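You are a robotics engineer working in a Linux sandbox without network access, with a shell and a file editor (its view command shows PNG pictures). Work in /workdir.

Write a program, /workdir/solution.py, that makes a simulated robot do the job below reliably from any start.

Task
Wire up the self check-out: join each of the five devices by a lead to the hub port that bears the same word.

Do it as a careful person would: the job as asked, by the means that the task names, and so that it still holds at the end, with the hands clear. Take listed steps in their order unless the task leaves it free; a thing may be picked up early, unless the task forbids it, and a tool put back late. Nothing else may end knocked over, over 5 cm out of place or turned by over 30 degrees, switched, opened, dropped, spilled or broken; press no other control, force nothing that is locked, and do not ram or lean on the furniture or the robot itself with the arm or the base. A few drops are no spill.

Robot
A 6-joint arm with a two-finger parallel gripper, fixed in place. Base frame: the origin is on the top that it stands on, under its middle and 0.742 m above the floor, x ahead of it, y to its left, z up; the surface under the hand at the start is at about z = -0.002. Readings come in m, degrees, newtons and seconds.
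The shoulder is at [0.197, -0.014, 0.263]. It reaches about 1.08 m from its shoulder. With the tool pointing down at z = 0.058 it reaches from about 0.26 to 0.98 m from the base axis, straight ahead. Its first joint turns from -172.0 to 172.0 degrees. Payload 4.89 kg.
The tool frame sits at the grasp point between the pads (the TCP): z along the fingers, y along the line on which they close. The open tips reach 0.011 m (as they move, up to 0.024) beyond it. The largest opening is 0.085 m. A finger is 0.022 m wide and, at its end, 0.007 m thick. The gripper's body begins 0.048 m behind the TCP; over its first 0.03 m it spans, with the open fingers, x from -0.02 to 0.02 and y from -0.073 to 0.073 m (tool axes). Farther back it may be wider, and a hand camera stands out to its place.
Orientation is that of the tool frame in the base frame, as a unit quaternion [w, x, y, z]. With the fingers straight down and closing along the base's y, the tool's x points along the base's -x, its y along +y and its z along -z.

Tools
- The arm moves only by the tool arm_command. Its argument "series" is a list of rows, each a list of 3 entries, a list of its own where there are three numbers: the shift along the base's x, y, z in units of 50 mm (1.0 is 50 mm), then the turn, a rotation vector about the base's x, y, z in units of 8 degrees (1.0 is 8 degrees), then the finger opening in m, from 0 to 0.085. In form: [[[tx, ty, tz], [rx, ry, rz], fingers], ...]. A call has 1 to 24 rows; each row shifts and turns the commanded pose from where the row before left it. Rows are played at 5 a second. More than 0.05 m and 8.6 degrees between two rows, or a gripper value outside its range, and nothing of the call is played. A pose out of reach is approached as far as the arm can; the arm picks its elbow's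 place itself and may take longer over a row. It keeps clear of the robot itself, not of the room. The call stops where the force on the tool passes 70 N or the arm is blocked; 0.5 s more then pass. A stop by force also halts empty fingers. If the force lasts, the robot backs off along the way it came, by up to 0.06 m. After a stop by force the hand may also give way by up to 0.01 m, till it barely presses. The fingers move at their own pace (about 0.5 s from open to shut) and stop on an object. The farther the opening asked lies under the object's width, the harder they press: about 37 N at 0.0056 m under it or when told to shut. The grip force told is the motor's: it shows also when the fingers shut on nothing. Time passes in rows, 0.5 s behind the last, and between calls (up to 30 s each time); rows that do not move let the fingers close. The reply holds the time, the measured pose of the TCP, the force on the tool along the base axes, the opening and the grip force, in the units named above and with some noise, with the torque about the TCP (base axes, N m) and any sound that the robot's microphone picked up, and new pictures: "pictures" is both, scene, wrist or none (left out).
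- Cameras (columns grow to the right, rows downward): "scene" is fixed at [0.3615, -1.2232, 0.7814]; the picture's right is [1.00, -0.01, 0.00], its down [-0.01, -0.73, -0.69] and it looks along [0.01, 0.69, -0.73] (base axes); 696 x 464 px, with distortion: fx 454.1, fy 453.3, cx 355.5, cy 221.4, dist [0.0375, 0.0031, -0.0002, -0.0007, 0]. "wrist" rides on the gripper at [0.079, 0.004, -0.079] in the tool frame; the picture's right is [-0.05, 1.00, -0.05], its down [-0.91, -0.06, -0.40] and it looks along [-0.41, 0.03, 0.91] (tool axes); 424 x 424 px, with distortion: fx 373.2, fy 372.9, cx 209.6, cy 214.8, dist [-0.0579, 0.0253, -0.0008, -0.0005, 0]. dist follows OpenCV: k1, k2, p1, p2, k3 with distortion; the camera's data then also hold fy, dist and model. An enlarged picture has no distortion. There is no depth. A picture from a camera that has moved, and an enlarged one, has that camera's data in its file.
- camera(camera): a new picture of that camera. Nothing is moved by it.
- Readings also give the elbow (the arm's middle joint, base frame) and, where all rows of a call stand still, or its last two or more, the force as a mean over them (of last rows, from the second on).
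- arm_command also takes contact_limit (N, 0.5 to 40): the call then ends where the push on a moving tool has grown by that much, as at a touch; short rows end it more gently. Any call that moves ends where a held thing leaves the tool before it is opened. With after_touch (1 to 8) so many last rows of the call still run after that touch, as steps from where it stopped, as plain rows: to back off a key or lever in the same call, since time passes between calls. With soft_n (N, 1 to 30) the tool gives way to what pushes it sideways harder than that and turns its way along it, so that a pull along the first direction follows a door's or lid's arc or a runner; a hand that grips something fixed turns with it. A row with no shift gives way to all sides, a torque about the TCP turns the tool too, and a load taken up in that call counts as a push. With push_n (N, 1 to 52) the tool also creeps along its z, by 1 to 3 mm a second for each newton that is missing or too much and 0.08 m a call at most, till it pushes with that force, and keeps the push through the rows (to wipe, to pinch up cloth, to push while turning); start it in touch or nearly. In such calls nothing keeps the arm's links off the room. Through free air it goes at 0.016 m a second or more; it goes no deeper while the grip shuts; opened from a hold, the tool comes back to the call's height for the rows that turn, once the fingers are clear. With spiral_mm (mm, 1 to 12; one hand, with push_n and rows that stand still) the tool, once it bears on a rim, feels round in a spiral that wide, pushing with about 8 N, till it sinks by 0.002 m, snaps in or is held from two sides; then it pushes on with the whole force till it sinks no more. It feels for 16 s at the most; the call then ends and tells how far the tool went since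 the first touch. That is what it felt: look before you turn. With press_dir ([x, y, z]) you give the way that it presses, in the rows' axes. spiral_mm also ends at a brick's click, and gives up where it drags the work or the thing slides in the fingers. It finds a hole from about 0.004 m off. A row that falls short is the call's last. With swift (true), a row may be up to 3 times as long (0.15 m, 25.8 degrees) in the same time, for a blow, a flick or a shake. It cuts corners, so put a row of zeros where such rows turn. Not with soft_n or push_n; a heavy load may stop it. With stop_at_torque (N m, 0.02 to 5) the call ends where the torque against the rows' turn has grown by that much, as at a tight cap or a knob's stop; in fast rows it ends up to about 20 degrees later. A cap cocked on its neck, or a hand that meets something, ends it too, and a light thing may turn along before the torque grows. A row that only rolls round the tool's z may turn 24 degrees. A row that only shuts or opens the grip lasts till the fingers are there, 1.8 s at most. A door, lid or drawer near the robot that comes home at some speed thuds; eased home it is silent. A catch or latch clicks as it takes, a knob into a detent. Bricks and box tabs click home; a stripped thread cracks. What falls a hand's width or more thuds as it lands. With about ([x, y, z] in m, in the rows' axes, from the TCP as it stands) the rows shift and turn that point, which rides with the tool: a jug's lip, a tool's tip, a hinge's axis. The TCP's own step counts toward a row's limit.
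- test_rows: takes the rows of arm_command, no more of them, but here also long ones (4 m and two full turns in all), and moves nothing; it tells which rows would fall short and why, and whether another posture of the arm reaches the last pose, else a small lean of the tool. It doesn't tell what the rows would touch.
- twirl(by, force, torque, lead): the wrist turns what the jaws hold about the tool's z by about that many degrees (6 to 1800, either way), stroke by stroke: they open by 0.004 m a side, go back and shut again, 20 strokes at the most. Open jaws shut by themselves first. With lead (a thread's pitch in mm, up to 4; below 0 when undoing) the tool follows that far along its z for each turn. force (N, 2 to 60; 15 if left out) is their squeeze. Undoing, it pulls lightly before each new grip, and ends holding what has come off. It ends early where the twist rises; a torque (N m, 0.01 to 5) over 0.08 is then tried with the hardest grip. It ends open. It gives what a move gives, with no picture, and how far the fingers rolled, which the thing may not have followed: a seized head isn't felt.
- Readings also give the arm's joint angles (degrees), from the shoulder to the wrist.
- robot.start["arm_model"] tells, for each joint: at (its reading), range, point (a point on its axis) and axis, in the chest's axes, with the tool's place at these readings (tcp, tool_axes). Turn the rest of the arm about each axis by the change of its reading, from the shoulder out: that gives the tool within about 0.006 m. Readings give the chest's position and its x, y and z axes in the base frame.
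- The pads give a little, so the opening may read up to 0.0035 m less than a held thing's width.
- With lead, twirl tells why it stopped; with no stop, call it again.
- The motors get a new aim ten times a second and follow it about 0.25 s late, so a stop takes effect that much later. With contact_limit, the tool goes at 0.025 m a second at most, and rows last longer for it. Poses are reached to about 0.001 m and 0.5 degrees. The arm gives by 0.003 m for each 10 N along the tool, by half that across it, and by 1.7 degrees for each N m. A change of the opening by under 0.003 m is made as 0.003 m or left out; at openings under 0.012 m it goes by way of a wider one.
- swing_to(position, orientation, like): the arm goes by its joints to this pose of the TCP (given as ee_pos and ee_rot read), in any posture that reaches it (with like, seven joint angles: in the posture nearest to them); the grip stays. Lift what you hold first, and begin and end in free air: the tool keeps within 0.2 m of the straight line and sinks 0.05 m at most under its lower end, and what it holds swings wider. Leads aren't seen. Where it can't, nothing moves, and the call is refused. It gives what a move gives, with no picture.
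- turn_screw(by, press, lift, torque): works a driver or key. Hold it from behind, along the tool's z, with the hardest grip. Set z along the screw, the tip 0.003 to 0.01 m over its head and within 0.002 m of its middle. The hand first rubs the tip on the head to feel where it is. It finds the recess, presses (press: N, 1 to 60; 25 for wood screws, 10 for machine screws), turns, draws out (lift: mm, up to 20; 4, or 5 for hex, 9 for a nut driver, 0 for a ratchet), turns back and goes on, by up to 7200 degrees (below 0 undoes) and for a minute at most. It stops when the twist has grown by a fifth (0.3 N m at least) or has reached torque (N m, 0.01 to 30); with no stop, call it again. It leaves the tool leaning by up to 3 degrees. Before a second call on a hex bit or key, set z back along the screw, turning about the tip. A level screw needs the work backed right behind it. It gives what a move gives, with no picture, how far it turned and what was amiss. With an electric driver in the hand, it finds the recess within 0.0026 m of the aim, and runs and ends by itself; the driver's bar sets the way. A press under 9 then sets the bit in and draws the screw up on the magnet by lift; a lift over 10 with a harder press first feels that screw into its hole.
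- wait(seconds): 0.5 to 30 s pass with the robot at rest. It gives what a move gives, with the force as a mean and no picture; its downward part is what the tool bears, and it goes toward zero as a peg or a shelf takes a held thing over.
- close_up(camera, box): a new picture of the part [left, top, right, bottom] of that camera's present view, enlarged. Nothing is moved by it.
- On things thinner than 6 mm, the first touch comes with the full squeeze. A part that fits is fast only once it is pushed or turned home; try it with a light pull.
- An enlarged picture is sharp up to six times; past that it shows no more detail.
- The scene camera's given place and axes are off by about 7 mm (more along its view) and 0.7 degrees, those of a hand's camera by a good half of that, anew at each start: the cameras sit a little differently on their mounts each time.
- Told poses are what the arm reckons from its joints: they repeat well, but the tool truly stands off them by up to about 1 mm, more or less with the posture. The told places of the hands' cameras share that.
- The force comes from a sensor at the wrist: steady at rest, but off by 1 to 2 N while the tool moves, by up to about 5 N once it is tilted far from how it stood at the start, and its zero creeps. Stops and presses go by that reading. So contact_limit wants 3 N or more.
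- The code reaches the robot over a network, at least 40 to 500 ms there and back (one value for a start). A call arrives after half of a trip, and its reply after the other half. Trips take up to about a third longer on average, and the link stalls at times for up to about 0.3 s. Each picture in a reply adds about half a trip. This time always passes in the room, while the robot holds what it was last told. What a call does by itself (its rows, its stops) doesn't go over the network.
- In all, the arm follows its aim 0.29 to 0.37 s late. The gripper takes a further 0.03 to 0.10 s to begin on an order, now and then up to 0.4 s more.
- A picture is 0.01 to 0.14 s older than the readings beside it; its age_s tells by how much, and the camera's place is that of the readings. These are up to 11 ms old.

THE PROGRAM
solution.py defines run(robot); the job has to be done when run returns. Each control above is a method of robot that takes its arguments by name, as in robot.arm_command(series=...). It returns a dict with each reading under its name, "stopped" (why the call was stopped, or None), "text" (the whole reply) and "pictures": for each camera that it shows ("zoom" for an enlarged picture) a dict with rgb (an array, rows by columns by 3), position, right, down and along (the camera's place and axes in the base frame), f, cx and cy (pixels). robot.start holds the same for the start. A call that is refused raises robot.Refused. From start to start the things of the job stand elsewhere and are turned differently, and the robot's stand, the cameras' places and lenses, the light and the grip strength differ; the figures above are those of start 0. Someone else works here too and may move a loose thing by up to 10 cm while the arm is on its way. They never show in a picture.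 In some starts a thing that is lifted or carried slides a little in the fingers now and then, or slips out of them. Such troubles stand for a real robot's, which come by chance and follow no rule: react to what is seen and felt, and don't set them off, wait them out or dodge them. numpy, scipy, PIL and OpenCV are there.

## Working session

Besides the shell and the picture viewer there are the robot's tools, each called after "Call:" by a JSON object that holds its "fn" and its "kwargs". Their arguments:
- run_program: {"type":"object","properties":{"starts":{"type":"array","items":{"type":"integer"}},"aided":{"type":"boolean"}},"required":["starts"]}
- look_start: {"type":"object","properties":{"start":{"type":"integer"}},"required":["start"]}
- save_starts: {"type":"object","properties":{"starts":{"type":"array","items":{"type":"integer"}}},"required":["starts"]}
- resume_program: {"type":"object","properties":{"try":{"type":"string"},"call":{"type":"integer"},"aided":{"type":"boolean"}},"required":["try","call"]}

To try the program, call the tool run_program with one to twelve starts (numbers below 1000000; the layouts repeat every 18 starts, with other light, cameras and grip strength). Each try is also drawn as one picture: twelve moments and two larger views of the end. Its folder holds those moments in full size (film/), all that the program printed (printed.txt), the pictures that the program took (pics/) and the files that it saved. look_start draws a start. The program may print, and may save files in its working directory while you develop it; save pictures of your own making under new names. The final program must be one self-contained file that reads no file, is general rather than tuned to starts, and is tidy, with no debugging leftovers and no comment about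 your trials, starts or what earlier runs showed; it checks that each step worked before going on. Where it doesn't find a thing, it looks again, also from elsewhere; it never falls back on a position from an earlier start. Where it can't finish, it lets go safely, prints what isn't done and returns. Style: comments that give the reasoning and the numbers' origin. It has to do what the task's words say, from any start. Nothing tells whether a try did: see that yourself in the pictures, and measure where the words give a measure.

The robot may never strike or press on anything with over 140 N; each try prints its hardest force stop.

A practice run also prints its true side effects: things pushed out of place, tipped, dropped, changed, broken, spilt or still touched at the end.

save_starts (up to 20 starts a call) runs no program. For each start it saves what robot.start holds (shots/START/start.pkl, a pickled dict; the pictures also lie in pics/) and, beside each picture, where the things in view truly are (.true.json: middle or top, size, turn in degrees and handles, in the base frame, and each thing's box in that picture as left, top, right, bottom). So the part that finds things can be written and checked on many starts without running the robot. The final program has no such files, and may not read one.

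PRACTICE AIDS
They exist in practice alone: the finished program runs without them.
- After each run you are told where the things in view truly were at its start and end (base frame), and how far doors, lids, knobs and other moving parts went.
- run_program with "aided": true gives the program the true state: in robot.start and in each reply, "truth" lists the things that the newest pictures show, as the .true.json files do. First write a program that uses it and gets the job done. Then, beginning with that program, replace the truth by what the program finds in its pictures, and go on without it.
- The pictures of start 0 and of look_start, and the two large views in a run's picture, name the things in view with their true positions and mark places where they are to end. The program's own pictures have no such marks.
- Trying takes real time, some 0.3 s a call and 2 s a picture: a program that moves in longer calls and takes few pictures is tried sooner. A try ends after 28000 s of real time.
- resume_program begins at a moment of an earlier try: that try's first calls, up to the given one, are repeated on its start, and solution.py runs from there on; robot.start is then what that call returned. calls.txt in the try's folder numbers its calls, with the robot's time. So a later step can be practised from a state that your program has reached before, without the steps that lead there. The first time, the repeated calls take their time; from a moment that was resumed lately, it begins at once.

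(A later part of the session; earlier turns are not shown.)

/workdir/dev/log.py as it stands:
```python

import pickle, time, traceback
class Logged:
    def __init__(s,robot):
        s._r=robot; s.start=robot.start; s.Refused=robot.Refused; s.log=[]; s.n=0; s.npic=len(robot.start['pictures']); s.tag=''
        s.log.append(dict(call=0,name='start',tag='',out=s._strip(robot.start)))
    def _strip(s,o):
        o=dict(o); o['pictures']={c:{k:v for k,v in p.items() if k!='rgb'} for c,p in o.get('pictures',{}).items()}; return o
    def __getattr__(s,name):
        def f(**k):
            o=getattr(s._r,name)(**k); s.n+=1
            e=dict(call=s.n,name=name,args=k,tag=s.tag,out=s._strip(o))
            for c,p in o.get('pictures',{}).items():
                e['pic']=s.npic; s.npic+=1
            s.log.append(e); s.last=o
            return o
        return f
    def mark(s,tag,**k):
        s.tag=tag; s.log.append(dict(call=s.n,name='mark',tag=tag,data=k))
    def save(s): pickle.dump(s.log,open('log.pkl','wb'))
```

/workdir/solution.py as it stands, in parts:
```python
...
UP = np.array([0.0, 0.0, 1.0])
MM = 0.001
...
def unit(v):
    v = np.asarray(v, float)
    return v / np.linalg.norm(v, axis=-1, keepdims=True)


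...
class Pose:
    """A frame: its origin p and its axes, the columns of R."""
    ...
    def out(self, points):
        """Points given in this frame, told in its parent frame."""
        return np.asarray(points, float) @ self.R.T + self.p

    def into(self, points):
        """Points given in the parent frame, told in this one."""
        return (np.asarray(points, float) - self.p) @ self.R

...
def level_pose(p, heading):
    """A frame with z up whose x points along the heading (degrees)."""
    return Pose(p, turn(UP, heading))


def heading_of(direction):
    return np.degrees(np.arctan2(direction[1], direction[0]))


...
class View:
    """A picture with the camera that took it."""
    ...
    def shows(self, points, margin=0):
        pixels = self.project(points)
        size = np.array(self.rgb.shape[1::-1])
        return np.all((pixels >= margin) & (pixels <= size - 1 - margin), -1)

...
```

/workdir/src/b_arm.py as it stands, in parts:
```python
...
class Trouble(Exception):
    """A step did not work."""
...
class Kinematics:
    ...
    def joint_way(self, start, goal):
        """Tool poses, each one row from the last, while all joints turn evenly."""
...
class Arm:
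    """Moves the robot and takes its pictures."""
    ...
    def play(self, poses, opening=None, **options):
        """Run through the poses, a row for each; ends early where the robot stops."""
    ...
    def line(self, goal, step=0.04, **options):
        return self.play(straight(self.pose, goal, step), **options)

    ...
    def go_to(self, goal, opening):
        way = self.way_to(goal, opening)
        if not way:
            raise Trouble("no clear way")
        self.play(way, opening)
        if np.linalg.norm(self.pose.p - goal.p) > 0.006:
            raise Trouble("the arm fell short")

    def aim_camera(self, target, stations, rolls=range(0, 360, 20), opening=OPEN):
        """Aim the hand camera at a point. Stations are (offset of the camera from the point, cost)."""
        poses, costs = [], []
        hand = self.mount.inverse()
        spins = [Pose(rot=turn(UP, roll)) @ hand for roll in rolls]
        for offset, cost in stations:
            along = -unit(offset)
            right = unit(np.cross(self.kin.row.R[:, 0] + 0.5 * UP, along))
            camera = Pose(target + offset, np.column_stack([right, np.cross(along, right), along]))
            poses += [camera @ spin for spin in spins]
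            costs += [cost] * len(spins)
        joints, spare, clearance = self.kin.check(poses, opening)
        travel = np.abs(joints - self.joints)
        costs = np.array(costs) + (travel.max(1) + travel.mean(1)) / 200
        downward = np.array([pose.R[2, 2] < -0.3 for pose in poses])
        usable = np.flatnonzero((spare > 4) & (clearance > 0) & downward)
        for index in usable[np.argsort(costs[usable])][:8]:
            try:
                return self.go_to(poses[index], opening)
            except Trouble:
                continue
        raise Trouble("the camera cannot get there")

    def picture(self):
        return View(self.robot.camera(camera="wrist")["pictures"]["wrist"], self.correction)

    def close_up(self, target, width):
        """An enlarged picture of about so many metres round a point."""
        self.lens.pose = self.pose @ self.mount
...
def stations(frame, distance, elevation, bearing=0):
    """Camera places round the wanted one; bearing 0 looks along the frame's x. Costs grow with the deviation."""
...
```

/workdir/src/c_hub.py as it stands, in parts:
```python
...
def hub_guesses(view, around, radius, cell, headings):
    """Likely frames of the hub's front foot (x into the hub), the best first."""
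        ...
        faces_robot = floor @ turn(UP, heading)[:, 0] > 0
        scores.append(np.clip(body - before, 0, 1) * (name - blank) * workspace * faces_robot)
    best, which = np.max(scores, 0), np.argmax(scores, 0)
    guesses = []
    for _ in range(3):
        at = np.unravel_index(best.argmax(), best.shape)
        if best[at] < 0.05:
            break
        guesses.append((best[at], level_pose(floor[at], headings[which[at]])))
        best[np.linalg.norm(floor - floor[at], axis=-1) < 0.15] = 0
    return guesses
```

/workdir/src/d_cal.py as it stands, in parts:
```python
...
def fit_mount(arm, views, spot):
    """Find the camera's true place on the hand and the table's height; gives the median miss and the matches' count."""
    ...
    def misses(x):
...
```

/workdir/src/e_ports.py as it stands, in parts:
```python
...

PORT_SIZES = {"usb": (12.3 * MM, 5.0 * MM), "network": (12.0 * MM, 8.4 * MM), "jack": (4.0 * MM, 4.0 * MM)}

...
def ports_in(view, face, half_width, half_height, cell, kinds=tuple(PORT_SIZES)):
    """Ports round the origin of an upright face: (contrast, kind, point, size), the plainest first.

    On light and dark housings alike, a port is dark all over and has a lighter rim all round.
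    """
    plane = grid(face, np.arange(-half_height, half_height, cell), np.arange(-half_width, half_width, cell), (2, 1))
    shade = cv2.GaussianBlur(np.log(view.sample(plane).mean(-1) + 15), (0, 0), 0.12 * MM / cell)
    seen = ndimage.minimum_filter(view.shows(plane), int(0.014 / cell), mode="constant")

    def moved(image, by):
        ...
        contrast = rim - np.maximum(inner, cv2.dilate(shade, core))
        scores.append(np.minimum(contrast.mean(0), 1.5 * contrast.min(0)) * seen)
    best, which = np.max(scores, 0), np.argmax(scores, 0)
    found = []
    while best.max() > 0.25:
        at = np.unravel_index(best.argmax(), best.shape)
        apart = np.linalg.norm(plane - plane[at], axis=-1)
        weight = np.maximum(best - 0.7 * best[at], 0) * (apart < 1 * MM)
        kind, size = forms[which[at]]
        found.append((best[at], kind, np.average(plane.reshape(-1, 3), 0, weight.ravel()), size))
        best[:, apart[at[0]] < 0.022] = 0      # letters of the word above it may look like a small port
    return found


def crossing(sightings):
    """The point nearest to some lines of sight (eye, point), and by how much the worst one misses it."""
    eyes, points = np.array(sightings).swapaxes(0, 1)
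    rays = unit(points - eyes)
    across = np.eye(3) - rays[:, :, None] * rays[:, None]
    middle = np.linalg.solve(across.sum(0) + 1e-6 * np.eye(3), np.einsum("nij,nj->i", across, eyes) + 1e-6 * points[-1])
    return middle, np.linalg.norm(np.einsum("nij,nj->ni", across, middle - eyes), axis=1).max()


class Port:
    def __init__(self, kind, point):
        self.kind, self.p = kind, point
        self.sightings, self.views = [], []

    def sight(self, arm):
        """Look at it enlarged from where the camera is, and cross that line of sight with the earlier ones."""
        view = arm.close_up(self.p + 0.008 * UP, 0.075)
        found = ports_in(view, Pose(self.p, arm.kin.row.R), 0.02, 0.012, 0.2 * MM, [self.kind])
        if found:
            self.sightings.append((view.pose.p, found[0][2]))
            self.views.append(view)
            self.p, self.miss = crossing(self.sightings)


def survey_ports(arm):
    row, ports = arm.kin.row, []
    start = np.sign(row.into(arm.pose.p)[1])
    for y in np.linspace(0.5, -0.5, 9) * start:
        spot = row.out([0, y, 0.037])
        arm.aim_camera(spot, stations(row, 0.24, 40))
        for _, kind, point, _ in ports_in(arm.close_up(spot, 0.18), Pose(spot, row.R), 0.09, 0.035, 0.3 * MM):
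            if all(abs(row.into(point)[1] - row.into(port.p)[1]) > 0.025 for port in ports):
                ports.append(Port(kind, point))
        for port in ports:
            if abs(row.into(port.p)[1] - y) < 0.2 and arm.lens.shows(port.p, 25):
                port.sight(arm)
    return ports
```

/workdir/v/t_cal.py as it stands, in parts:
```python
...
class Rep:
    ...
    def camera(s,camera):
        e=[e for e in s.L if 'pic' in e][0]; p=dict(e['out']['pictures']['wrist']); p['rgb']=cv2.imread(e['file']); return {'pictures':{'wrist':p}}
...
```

View /workdir/v/a.png

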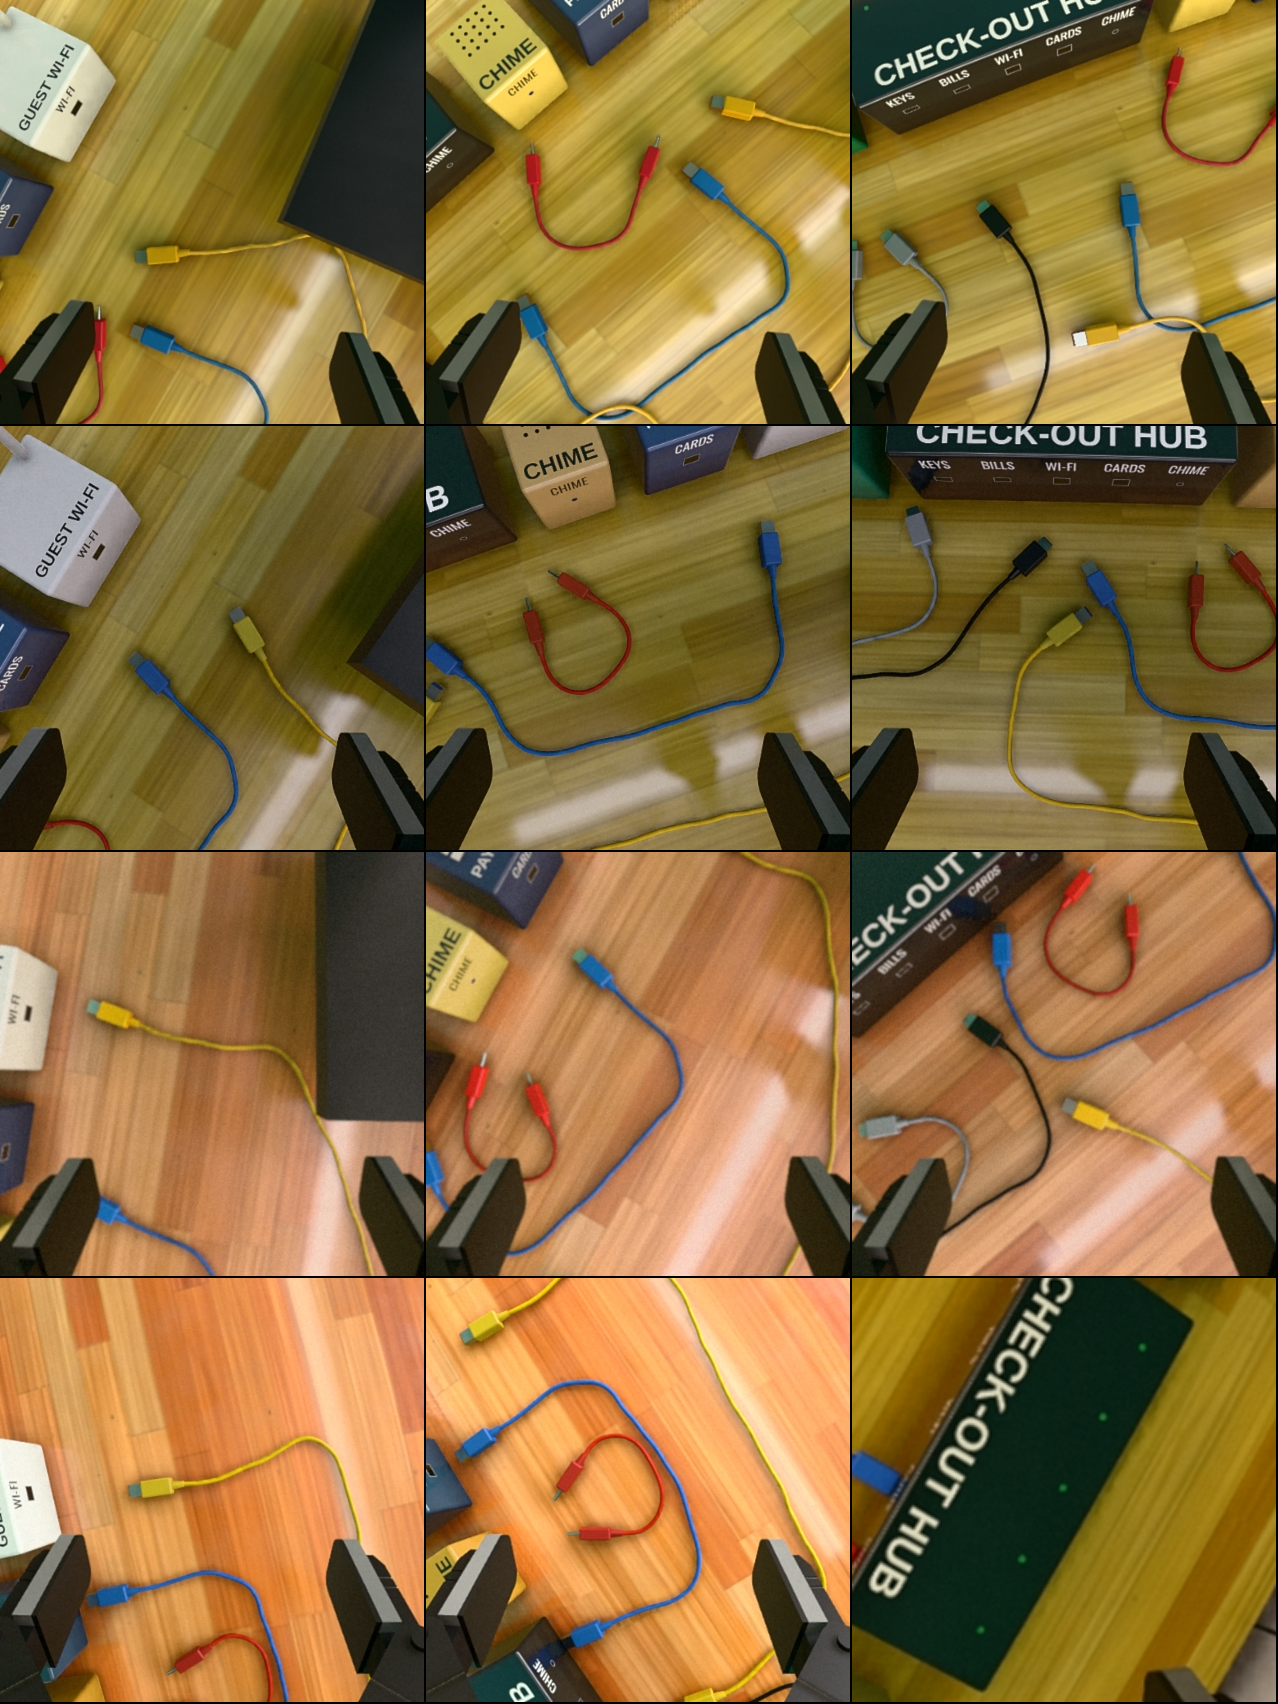

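```bash
cd /workdir && cat >> src/c_hub.py <<'E'


def find_hub(arm):
    """Find the hub in the scene camera's picture and confirm it from above with the hand camera."""
    around = arm.pose.p * [1, 1, 0]
    for swing in (0, 30, -60):          # the arm itself may be what hides it
        if swing:
            arm.play(arm.kin.joint_way(arm.joints, arm.joints + [swing, 0, 0, 0, 0, 0]))
        for view in (arm.scene_picture, arm.picture):
            for guess in hub_guesses(view(), around, 0.6, 0.005, np.arange(0, 360, 4)):
                arm.kin.row = guess
                if arm.aim_camera(guess.out([0, 0, 0.03]), stations(guess, 0.42, 70)):
                    headings = heading_of(guess.R[:, 0]) + np.arange(-12, 12.1, 1.5)
                    for hub in hub_guesses(arm.picture(), guess.p, 0.25, 0.003, headings)[:1]:
                        arm.kin.row = hub
                        return
    raise Trouble("the hub is not to be seen")
E
python3 - <<'E'
import re
p='/workdir/src/c_hub.py'; s=open(p).read()
s=s.replace("guesses.append((best[at], level_pose(floor[at], headings[which[at]])))","guesses.append(level_pose(floor[at], headings[which[at]]))")
open(p,'w').write(s)
p='/workdir/src/b_arm.py'; s=open(p).read()
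s=s.replace('''            try:
                return self.go_to(poses[index], opening)
            except Trouble:
                continue
        raise Trouble("the camera cannot get there")
''','''            try:
                self.go_to(poses[index], opening)
                return True
            except Trouble:
                continue
        return False

    def scene_picture(self):
        return View(self.robot.camera(camera="scene")["pictures"]["scene"])
''').replace('"""Aim the hand camera at a point. Stations','"""Aim the hand camera at a point, if it can be done. Stations')
open(p,'w').write(s)
p='/workdir/src/d_cal.py'; s=open(p).read()
s+='''

def calibrate(arm):
    """The told place of the hand camera is some millimetres off, too much for a port, and heights differ.

    Both follow from pictures of the same wood grain, taken from several sides and with the camera rolled.
    """
    row, views = arm.kin.row, []
    #         x      y     distance, elevation, bearing, roll
    looks = ((0.0, 0.0, 0.3, 85, 0, 0), (0.06, 0.07, 0.2, 60, 0, -50), (-0.04, 0.07, 0.2, 60, 90, -100),
             (-0.02, -0.07, 0.2, 85, 0, -100), (-0.05, 0.0, 0.2, 60, 180, -40), (0.0, -0.08, 0.2, 60, -90, 30),
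             (0.0, 0.08, 0.2, 85, 0, 100), (0.06, -0.06, 0.2, 60, 0, 100))
    for ahead in (-0.2, -0.16):
        for x, y, distance, elevation, bearing, roll in looks:
            if arm.aim_camera(row.out([ahead + x, y, 0]), stations(row, distance, elevation, bearing),
                              roll * np.array([1, 0.8, 0.6, 0.4])):
                views.append(arm.picture())
        miss, count = fit_mount(arm, views, row.out([ahead, 0, 0]))
        if miss < 0.4 and count > 150:
            row.p[2] = arm.kin.table
            return
    raise Trouble("the hand camera's pictures of the table do not agree")
'''
open(p,'w').write(s)
p='/workdir/src/e_ports.py'; s=open(p).read()
s=s[:s.index('class Port:')]+'''class Port:
    """A port's kind and middle, with the pictures and lines of sight that they come from."""

    def __init__(self, kind, point):
        self.kind, self.p = kind, point
        self.sightings, self.views = [], []
        self.sure = False

    def sight(self, arm):
        """Look at it enlarged from where the camera is, and cross that line of sight with the earlier ones."""
        view = arm.close_up(self.p + 0.008 * UP, 0.075)
        found = ports_in(view, Pose(self.p, arm.kin.row.R), 0.02, 0.012, 0.2 * MM, [self.kind])
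        if found:
            self.sightings.append((view.pose.p, found[0][1]))
            self.views.append(view)
            self.p = crossing(self.sightings)[0]
        return bool(found)

    def measure(self, arm):
        """Sight it from both sides, till three lines of sight meet within a millimetre."""
        for elevation, bearing in ((45, -25), (45, 25), (62, 0), (30, 0), (55, 45), (55, -45)):
            if arm.aim_camera(self.p, stations(arm.kin.row, 0.2, elevation, bearing), (150, 180, 210)):
                self.sight(arm)
            if len(self.sightings) >= 3 and bearing >= 0:
                self.p, misses = crossing(self.sightings)
                self.sure = misses.max() < 1 * MM
                if self.sure:
                    return
                if len(misses) > 3:
                    del self.sightings[misses.argmax()], self.views[misses.argmax()]


def in_line(ports, row, within):
    """The largest set of these ports that lie on one level line."""
    local = row.into(np.reshape([port.p for port in ports], (-1, 3)))
    best = []
    for a, b in itertools.combinations(local, 2):
        off = np.linalg.norm(np.cross(local - a, unit((b - a) * [1, 1, 0])), axis=1)
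        best = max(best, [port for port, by in zip(ports, off) if by < within], key=len)
    return best


def survey_ports(arm):
    """The ten ports from left to right. The row's frame is set anew from them."""
    ports = []
    for distance, elevation, count in ((0.24, 40, 9), (0.2, 52, 12), (0.2, 30, 14)):
        row = arm.kin.row
        for y in np.linspace(0.5, -0.5, count) * np.sign(row.into(arm.pose.p)[1]):
            spot = row.out([0, y, PORT_HEIGHT])
            if not arm.aim_camera(spot, stations(row, distance, elevation)):
                continue
            for kind, point in ports_in(arm.close_up(spot, 0.18), Pose(spot, row.R), 0.09, 0.035, 0.3 * MM):
                if all(abs(row.into(point)[1] - row.into(port.p)[1]) > 0.025 for port in ports):
                    ports.append(Port(kind, point))
            for port in ports[:]:
                if not port.sure and abs(row.into(port.p)[1] - y) < 0.2 and arm.lens.shows(port.p, 25):
                    if not port.sight(arm) and not port.sightings:
                        ports.remove(port)
        for port in ports[::-1]:
            if not port.sure:
                port.measure(arm)
        ports = in_line([port for port in ports if port.sure], row, 3 * MM)
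        ports.sort(key=lambda port: -row.into(port.p)[1])
        if len(ports) >= 5:
            x, y, _ = row.into([port.p for port in ports]).T
            slope, ahead = np.polyfit(y, x, 1)
            arm.kin.row = row @ level_pose([ahead, 0, 0], -np.degrees(np.arctan(slope)))
        if len(ports) == 10:
            return ports
    raise Trouble(f"found {len(ports)} ports in place of ten")
'''
s=s.replace('found.append((best[at], kind, np.average(plane.reshape(-1, 3), 0, weight.ravel()), size))','found.append((forms[which[at]][0], np.average(plane.reshape(-1, 3), 0, weight.ravel())))').replace("        kind, size = forms[which[at]]\n","").replace("(contrast, kind, point, size), the plainest","(kind, point), the plainest")
s=s.replace('middle - eyes), axis=1).max()','middle - eyes), axis=1)').replace("by how much the worst one misses it","by how much each one misses it")
s=s.replace('PORT_SIZES = {','PORT_HEIGHT = 0.038\nPORT_SIZES = {')
open(p,'w').write(s)
E
cat > dev/e7.py <<'E'
def run(robot):
    robot=Logged(robot)
    try: go(robot)
    except Exception: print(traceback.format_exc())
    robot.save()
np.set_printoptions(suppress=True,linewidth=200,precision=2)
def go(robot):
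    arm=Arm(robot)
    robot.mark('top'); find_hub(arm)
    robot.mark('cal',p=arm.kin.row.p.copy(),R=arm.kin.row.R); calibrate(arm)
    robot.mark('survey'); ports=survey_ports(arm); hub=arm.kin.row
    robot.mark('state',state=dict(cp=arm.correction.p.tolist(),cR=arm.correction.R.tolist(),table=float(arm.kin.table),hp=hub.p.tolist(),hR=hub.R.tolist(),ports=[(p.kind,p.p.tolist()) for p in ports]),sight=[p.sightings for p in ports])
    print('state at',robot.n)
    T={}
    for y in np.linspace(0.42,-0.42,5)*np.sign(hub.into(arm.pose.p)[1]):
        robot.mark('table',y=y)
        if arm.aim_camera(hub.out([-0.14,y,0.0]),stations(hub,0.36,85)):
            v=arm.picture()
            for t in robot.last['truth']:
                if 'plug' in t['name'] and v.shows(np.array(t['centre']),30) and abs(hub.into(t['centre'])[1]-y)<0.13:
                    T[(t['name'],)+tuple(np.round(t['centre'],2))]=t
                    robot.mark('zoom',t=t); arm.close_up(np.array(t['centre']),0.09)
    for t in list(T.values())[::-1]:
        P=level_pose(t['centre'],t['yaw']+90)
        for be in (-70,70):
            if arm.aim_camera(P.p,stations(P,0.2,60,be)):
                robot.mark('near',t=t); arm.close_up(P.p,0.085)
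E
cat src/*.py dev/log.py dev/e7.py > solution.py; python3 -c "import solution"
```

```text
(no output)
```

Call:
{"fn": "run_program", "kwargs": {"starts": [0,1,2,3,4,5,7,8,9], "aided": true}}

```text
start 0: the program ran to its end; ended at 192 s after 157 calls; force stops 0; side effects: none; picture: runs/009_start0/film.png
truly, at the start (base frame, m): grey lead middle [0.33, -0.25, 0.001]; grey plug middle [0.395, -0.307, 0.004], turned -95.0 degrees; grey plug middle [0.392, -0.221, 0.004], turned -117.0 degrees; black lead middle [0.248, -0.232, 0.001]; black plug middle [0.327, -0.394, 0.004], turned -102.0 degrees; black plug middle [0.397, -0.094, 0.004], turned -88.0 degrees; yellow lead middle [0.33, -0.689, 0.001]; yellow plug middle [0.438, -0.431, 0.004], turned -58.0 degrees; yellow plug middle [0.489, -0.922, 0.004], turned -98.0 degrees; blue lead middle [0.349, -0.699, 0.002]; blue plug middle [0.347, -0.53, 0.004], turned -48.0 degrees; blue plug middle [0.49, -0.728, 0.004], turned -36.0 degrees; red lead middle [0.408, -0.613, 0.001]; red plug middle [0.434, -0.546, 0.004], turned -58.0 degrees; red plug middle [0.465, -0.594, 0.004], turned -25.0 degrees
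truly, at the end (base frame, m): grey lead middle [0.33, -0.25, 0.001]; grey plug middle [0.395, -0.307, 0.004], turned -95.0 degrees; grey plug middle [0.392, -0.221, 0.004], turned -117.0 degrees; black lead middle [0.248, -0.232, 0.001]; black plug middle [0.327, -0.394, 0.004], turned -102.0 degrees; black plug middle [0.397, -0.094, 0.004], turned -88.0 degrees; yellow lead middle [0.33, -0.689, 0.001]; yellow plug middle [0.438, -0.431, 0.004], turned -58.0 degrees; yellow plug middle [0.489, -0.922, 0.004], turned -98.0 degrees; blue plug middle [0.347, -0.53, 0.004], turned -48.0 degrees; blue plug middle [0.49, -0.728, 0.004], turned -36.0 degrees; red lead middle [0.408, -0.613, 0.001]; red plug middle [0.434, -0.546, 0.004], turned -58.0 degrees; red plug middle [0.465, -0.594, 0.004], turned -25.0 degrees
state at 96

start 1: the program ran to its end; ended at 227 s after 164 calls; force stops 0; side effects: none; picture: runs/009_start1/film.png
truly, at the start (base frame, m): grey lead middle [0.216, -0.36, -0.007]; grey plug middle [0.272, -0.43, -0.004], turned -100.0 degrees; grey plug middle [0.286, -0.325, -0.004], turned -117.0 degrees; black lead middle [0.222, -0.287, -0.006]; black plug middle [0.328, -0.448, -0.004], turned -126.0 degrees; black plug middle [0.352, -0.196, -0.004], turned -110.0 degrees; yellow lead middle [0.041, -0.697, -0.007]; yellow plug middle [0.128, -0.441, -0.003], turned -104.0 degrees; yellow plug middle [0.155, -0.946, -0.003], turned -78.0 degrees; blue lead middle [0.123, -0.637, -0.007]; blue plug middle [0.212, -0.562, -0.003], turned -119.0 degrees; blue plug middle [0.236, -0.756, -0.003], turned -94.0 degrees; red lead middle [0.138, -0.663, -0.007]; red plug middle [0.18, -0.604, -0.003], turned -84.0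 degrees; red plug middle [0.214, -0.703, -0.003], turned -85.0 degrees
truly, at the end (base frame, m): grey plug middle [0.272, -0.43, -0.004], turned -100.0 degrees; grey plug middle [0.286, -0.325, -0.004], turned -117.0 degrees; black lead middle [0.222, -0.287, -0.006]; black plug middle [0.328, -0.448, -0.004], turned -126.0 degrees; black plug middle [0.352, -0.196, -0.004], turned -110.0 degrees; yellow lead middle [0.041, -0.697, -0.007]; yellow plug middle [0.128, -0.441, -0.003], turned -104.0 degrees; yellow plug middle [0.155, -0.946, -0.003], turned -78.0 degrees; blue lead middle [0.123, -0.637, -0.007]; blue plug middle [0.212, -0.562, -0.003], turned -119.0 degrees; blue plug middle [0.236, -0.756, -0.003], turned -94.0 degrees
state at 102

start 2: the program ran to its end; ended at 245 s after 163 calls; force stops 0; side effects: none; picture: runs/009_start2/film.png
truly, at the start (base frame, m): grey lead middle [0.749, -0.308, -0.001]; grey plug middle [0.718, -0.368, 0.002], turned -159.0 degrees; grey plug middle [0.771, -0.377, 0.002], turned 153.0 degrees; black lead middle [0.744, -0.216, -0.001]; black plug middle [0.622, -0.349, 0.002], turned -167.0 degrees; black plug middle [0.882, -0.347, 0.002], turned -168.0 degrees; yellow lead middle [0.327, -0.127, -0.001]; yellow plug middle [0.581, -0.211, 0.003], turned -106.0 degrees; yellow plug middle [0.218, -0.297, 0.003], turned -151.0 degrees; blue lead middle [0.413, -0.186, -0.001]; blue plug middle [0.503, -0.302, 0.003], turned 159.0 degrees; blue plug middle [0.294, -0.269, 0.003], turned -178.0 degrees; red lead middle [0.402, -0.326, -0.001]; red plug middle [0.396, -0.404, 0.002], turned 138.0 degrees; red plug middle [0.314, -0.324, 0.002], turned 113.0 degrees
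truly, at the end (base frame, m): grey lead middle [0.749, -0.308, -0.001]; grey plug middle [0.718, -0.368, 0.002], turned -159.0 degrees; grey plug middle [0.771, -0.377, 0.002], turned 153.0 degrees; black lead middle [0.744, -0.216, -0.001]; black plug middle [0.622, -0.349, 0.002], turned -167.0 degrees; black plug middle [0.882, -0.347, 0.002], turned -168.0 degrees; yellow lead middle [0.327, -0.127, -0.001]; yellow plug middle [0.581, -0.211, 0.003], turned -106.0 degrees; yellow plug middle [0.218, -0.297, 0.003], turned -151.0 degrees; blue lead middle [0.413, -0.186, -0.001]; blue plug middle [0.503, -0.302, 0.003], turned 159.0 degrees; blue plug middle [0.294, -0.269, 0.003], turned -178.0 degrees; red lead middle [0.402, -0.326, -0.001]; red plug middle [0.396, -0.404, 0.002], turned 138.0 degrees; red plug middle [0.314, -0.324, 0.002], turned 113.0 degrees
state at 102

start 3: the program ran to its end; ended at 207 s after 163 calls; force stops 0; side effects: none; picture: runs/009_start3/film.png
truly, at the start (base frame, m): grey lead middle [0.706, -0.464, -0.006]; grey plug middle [0.629, -0.464, -0.003], turned 121.0 degrees; grey plug middle [0.66, -0.518, -0.003], turned 99.0 degrees; black lead middle [0.715, -0.395, -0.006]; black plug middle [0.549, -0.464, -0.003], turned 150.0 degrees; black plug middle [0.807, -0.545, -0.003], turned 158.0 degrees; yellow lead middle [0.312, -0.27, -0.006]; yellow plug middle [0.495, -0.438, -0.002], turned 160.0 degrees; yellow plug middle [0.097, -0.332, -0.002], turned -172.0 degrees; blue lead middle [0.34, -0.263, -0.004]; blue plug middle [0.452, -0.37, -0.002], turned -172.0 degrees; blue plug middle [0.209, -0.363, -0.002], turned 169.0 degrees; red lead middle [0.316, -0.324, -0.006];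 red plug middle [0.364, -0.386, -0.003], turned -179.0 degrees; red plug middle [0.276, -0.382, -0.003], turned -170.0 degrees
truly, at the end (base frame, m): grey lead middle [0.706, -0.464, -0.006]; grey plug middle [0.629, -0.464, -0.003], turned 121.0 degrees; grey plug middle [0.66, -0.518, -0.003], turned 99.0 degrees; black lead middle [0.715, -0.395, -0.006]; black plug middle [0.549, -0.464, -0.003], turned 150.0 degrees; black plug middle [0.807, -0.545, -0.003], turned 158.0 degrees; yellow lead middle [0.312, -0.27, -0.006]; yellow plug middle [0.495, -0.438, -0.002], turned 160.0 degrees; yellow plug middle [0.097, -0.332, -0.002], turned -172.0 degrees; blue lead middle [0.34, -0.263, -0.004]; blue plug middle [0.452, -0.37, -0.002], turned -172.0 degrees; blue plug middle [0.209, -0.363, -0.002], turned 169.0 degrees; red lead middle [0.316, -0.324, -0.006]; red plug middle [0.364, -0.386, -0.003], turned -179.0 degrees; red plug middle [0.276, -0.382, -0.003], turned -170.0 degrees
state at 102

start 4: the program ran to its end; ended at 198 s after 159 calls; force stops 0; side effects: none; picture: runs/009_start4/film.png
truly, at the start (base frame, m): grey lead middle [0.744, -0.429, -0.006]; grey plug middle [0.659, -0.456, -0.003], turned 150.0 degrees; grey plug middle [0.75, -0.499, -0.003], turned 122.0 degrees; black lead middle [0.744, -0.295, -0.005]; black plug middle [0.551, -0.363, -0.003], turned 162.0 degrees; black plug middle [0.896, -0.424, -0.003], turned 174.0 degrees; yellow lead middle [0.408, -0.276, -0.006]; yellow plug middle [0.559, -0.43, -0.003], turned 158.0 degrees; yellow plug middle [0.147, -0.263, -0.003], turned 132.0 degrees; blue lead middle [0.298, -0.364, -0.006]; blue plug middle [0.434, -0.447, -0.003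], turned -172.0 degrees; blue plug middle [0.223, -0.464, -0.003], turned -126.0 degrees; red lead middle [0.353, -0.353, -0.006]; red plug middle [0.402, -0.405, -0.003], turned 175.0 degrees; red plug middle [0.325, -0.414, -0.003], turned -152.0 degrees
truly, at the end (base frame, m): grey lead middle [0.744, -0.429, -0.006]; grey plug middle [0.659, -0.456, -0.003], turned 150.0 degrees; grey plug middle [0.75, -0.499, -0.003], turned 122.0 degrees; black lead middle [0.744, -0.295, -0.005]; black plug middle [0.551, -0.363, -0.003], turned 162.0 degrees; black plug middle [0.896, -0.424, -0.003], turned 174.0 degrees; yellow lead middle [0.408, -0.276, -0.006]; yellow plug middle [0.559, -0.43, -0.003], turned 158.0 degrees; yellow plug middle [0.147, -0.263, -0.003], turned 132.0 degrees; blue lead middle [0.298, -0.364, -0.006]; blue plug middle [0.434, -0.447, -0.003], turned -172.0 degrees; blue plug middle [0.223, -0.464, -0.003], turned -126.0 degrees; red lead middle [0.353, -0.353, -0.006]; red plug middle [0.402, -0.405, -0.003], turned 175.0 degrees; red plug middle [0.325, -0.414, -0.003], turned -152.0 degrees
state at 97

start 5: the program ran to its end; ended at 227 s after 163 calls; force stops 0; side effects: none; picture: runs/009_start5/film.png
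truly, at the start (base frame, m): grey lead middle [0.703, -0.315, -0.001]; grey plug middle [0.669, -0.386, -0.001], turned -159.0 degrees; grey plug middle [0.779, -0.367, 0.0], turned -160.0 degrees; black lead middle [0.779, -0.335, -0.004]; black plug middle [0.595, -0.411, -0.001], turned 164.0 degrees; black plug middle [0.894, -0.46, -0.001], turned 146.0 degrees; yellow lead middle [0.298, -0.202, -0.004]; yellow plug middle [0.496, -0.369, 0.0], turned 171.0 degrees; yellow plug middle [0.087, -0.297, 0.0], turned -153.0 degrees; blue lead middle [0.32, -0.249, -0.004]; blue plug middle [0.47, -0.348, 0.0], turned -171.0 degrees; blue plug middle [0.176, -0.332, 0.0], turned -172.0 degrees; red lead middle [0.309, -0.354, -0.004]; red plug middle [0.377, -0.397, 0.0], turned -156.0 degrees; red plug middle [0.294, -0.419, 0.0], turned -147.0 degrees
truly, at the end (base frame, m): grey lead middle [0.703, -0.315, -0.001]; grey plug middle [0.669, -0.386, -0.001], turned -159.0 degrees; grey plug middle [0.779, -0.367, 0.0], turned -160.0 degrees; black lead middle [0.779, -0.335, -0.004]; black plug middle [0.595, -0.411, -0.001], turned 164.0 degrees; black plug middle [0.894, -0.46, -0.001], turned 146.0 degrees; yellow lead middle [0.298, -0.202, -0.004]; yellow plug middle [0.496, -0.369, 0.0], turned 171.0 degrees; yellow plug middle [0.087, -0.297, 0.0], turned -153.0 degrees; blue lead middle [0.32, -0.249, -0.004]; blue plug middle [0.47, -0.348, 0.0], turned -171.0 degrees; blue plug middle [0.176, -0.332, 0.0], turned -172.0 degrees; red lead middle [0.309, -0.354, -0.004]; red plug middle [0.377, -0.397, 0.0], turned -156.0 degrees; red plug middle [0.294, -0.419, 0.0], turned -147.0 degrees
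state at 103

start 7: the program ran to its end; ended at 183 s after 162 calls; force stops 0; side effects: none; picture: runs/009_start7/film.png
truly, at the start (base frame, m): grey lead middle [0.769, -0.276, -0.001]; grey plug middle [0.736, -0.358, 0.002], turned -156.0 degrees; grey plug middle [0.866, -0.304, 0.002], turned -139.0 degrees; black lead middle [0.843, -0.222, -0.001]; black plug middle [0.631, -0.34, 0.002], turned 140.0 degrees; black plug middle [1.003, -0.3, 0.002], turned 177.0 degrees; yellow lead middle [0.415, -0.153, -0.001]; yellow plug middle [0.593, -0.279, 0.003], turned 132.0 degrees; yellow plug middle [0.169, -0.285, 0.003], turned 156.0 degrees; blue lead middle [0.395, -0.233, -0.001]; blue plug middle [0.564, -0.319, 0.003], turned -144.0 degrees; blue plug middle [0.25, -0.334, 0.003], turned 170.0 degrees; red lead middle [0.432, -0.283, -0.001]; red plug middle [0.477, -0.325, 0.002], turned -179.0 degrees; red plug middle [0.433, -0.351, 0.002], turned -137.0 degrees
truly, at the end (base frame, m): grey lead middle [0.769, -0.276, -0.001]; grey plug middle [0.736, -0.358, 0.002], turned -156.0 degrees; grey plug middle [0.866, -0.304, 0.002], turned -139.0 degrees; black lead middle [0.843, -0.222, -0.001]; black plug middle [0.631, -0.34, 0.002], turned 140.0 degrees; black plug middle [1.003, -0.3, 0.002], turned 177.0 degrees; yellow lead middle [0.415, -0.153, -0.001]; yellow plug middle [0.593, -0.279, 0.003], turned 132.0 degrees; yellow plug middle [0.169, -0.285, 0.003], turned 156.0 degrees; blue lead middle [0.395, -0.233, -0.001]; blue plug middle [0.564, -0.319, 0.003], turned -144.0 degrees; blue plug middle [0.25, -0.334, 0.003], turned 170.0 degrees; red lead middle [0.432, -0.283, -0.001]; red plug middle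 [0.477, -0.325, 0.002], turned -179.0 degrees; red plug middle [0.433, -0.351, 0.002], turned -137.0 degrees
state at 101

start 8: the program ran to its end; ended at 207 s after 163 calls; force stops 0; side effects: none; picture: runs/009_start8/film.png
truly, at the start (base frame, m): grey lead middle [0.265, -0.335, -0.003]; grey plug middle [0.35, -0.366, 0.0], turned -99.0 degrees; grey plug middle [0.314, -0.285, 0.0], turned -86.0 degrees; black lead middle [0.231, -0.289, -0.003]; black plug middle [0.352, -0.433, 0.0], turned -86.0 degrees; black plug middle [0.329, -0.129, 0.0], turned -86.0 degrees; yellow lead middle [0.291, -0.736, -0.002]; yellow plug middle [0.383, -0.576, 0.001], turned -94.0 degrees; yellow plug middle [0.488, -0.932, 0.0], turned -99.0 degrees; blue lead middle [0.252, -0.686, -0.001]; blue plug middle [0.365, -0.548, 0.0], turned -81.0 degrees; blue plug middle [0.332, -0.792, 0.001], turned -68.0 degrees; red lead middle [0.373, -0.71, -0.003]; red plug middle [0.403, -0.635, 0.0], turned -57.0 degrees; red plug middle [0.443, -0.724, 0.0], turned -56.0 degrees
truly, at the end (base frame, m): grey lead middle [0.265, -0.335, -0.003]; grey plug middle [0.314, -0.285, 0.0], turned -86.0 degrees; black lead middle [0.231, -0.289, -0.003]; black plug middle [0.329, -0.129, 0.0], turned -86.0 degrees; yellow lead middle [0.291, -0.736, -0.002]; yellow plug middle [0.488, -0.932, 0.0], turned -99.0 degrees; blue lead middle [0.252, -0.686, -0.001]; red plug middle [0.443, -0.724, 0.0], turned -56.0 degrees
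state at 101

start 9: the program ran to its end; ended at 315 s after 203 calls; force stops 0; side effects: none; picture: runs/009_start9/film.png
truly, at the start (base frame, m): grey lead middle [0.218, -0.328, -0.004]; grey plug middle [0.289, -0.348, -0.001], turned -55.0 degrees; grey plug middle [0.266, -0.254, -0.001], turned -72.0 degrees; black lead middle [0.146, -0.224, -0.004]; black plug middle [0.214, -0.425, -0.001], turned -113.0 degrees; black plug middle [0.262, -0.085, -0.001], turned -124.0 degrees; yellow lead middle [0.092, -0.71, -0.004]; yellow plug middle [0.225, -0.503, 0.0], turned -89.0 degrees; yellow plug middle [0.244, -0.966, 0.0], turned -122.0 degrees; blue lead middle [0.085, -0.693, -0.004]; blue plug middle [0.176, -0.574, 0.0], turned -83.0 degrees; blue plug middle [0.186, -0.731, 0.0], turned -43.0 degrees; red lead middle [0.194, -0.649, -0.004]; red plug middle [0.252, -0.598, 0.0], turned -88.0 degrees; red plug middle [0.255, -0.696, 0.0], turned -88.0 degrees
truly, at the end (base frame, m): grey lead middle [0.218, -0.328, -0.004]; grey plug middle [0.289, -0.348, -0.001], turned -55.0 degrees; grey plug middle [0.266, -0.254, -0.001], turned -72.0 degrees; black lead middle [0.146, -0.224, -0.004]; black plug middle [0.214, -0.425, -0.001], turned -113.0 degrees; black plug middle [0.262, -0.085, -0.001], turned -124.0 degrees; yellow lead middle [0.092, -0.71, -0.004]; yellow plug middle [0.225, -0.503, 0.0], turned -89.0 degrees; yellow plug middle [0.244, -0.966, 0.0], turned -122.0 degrees; blue lead middle [0.085, -0.693, -0.004]; blue plug middle [0.176, -0.574, 0.0], turned -83.0 degrees; blue plug middle [0.186, -0.731, 0.0], turned -43.0 degrees; red lead middle [0.194, -0.649, -0.004]; red plug middle [0.252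, -0.598, 0.0], turned -88.0 degrees; red plug middle [0.255, -0.696, 0.0], turned -88.0 degrees
state at 140
```

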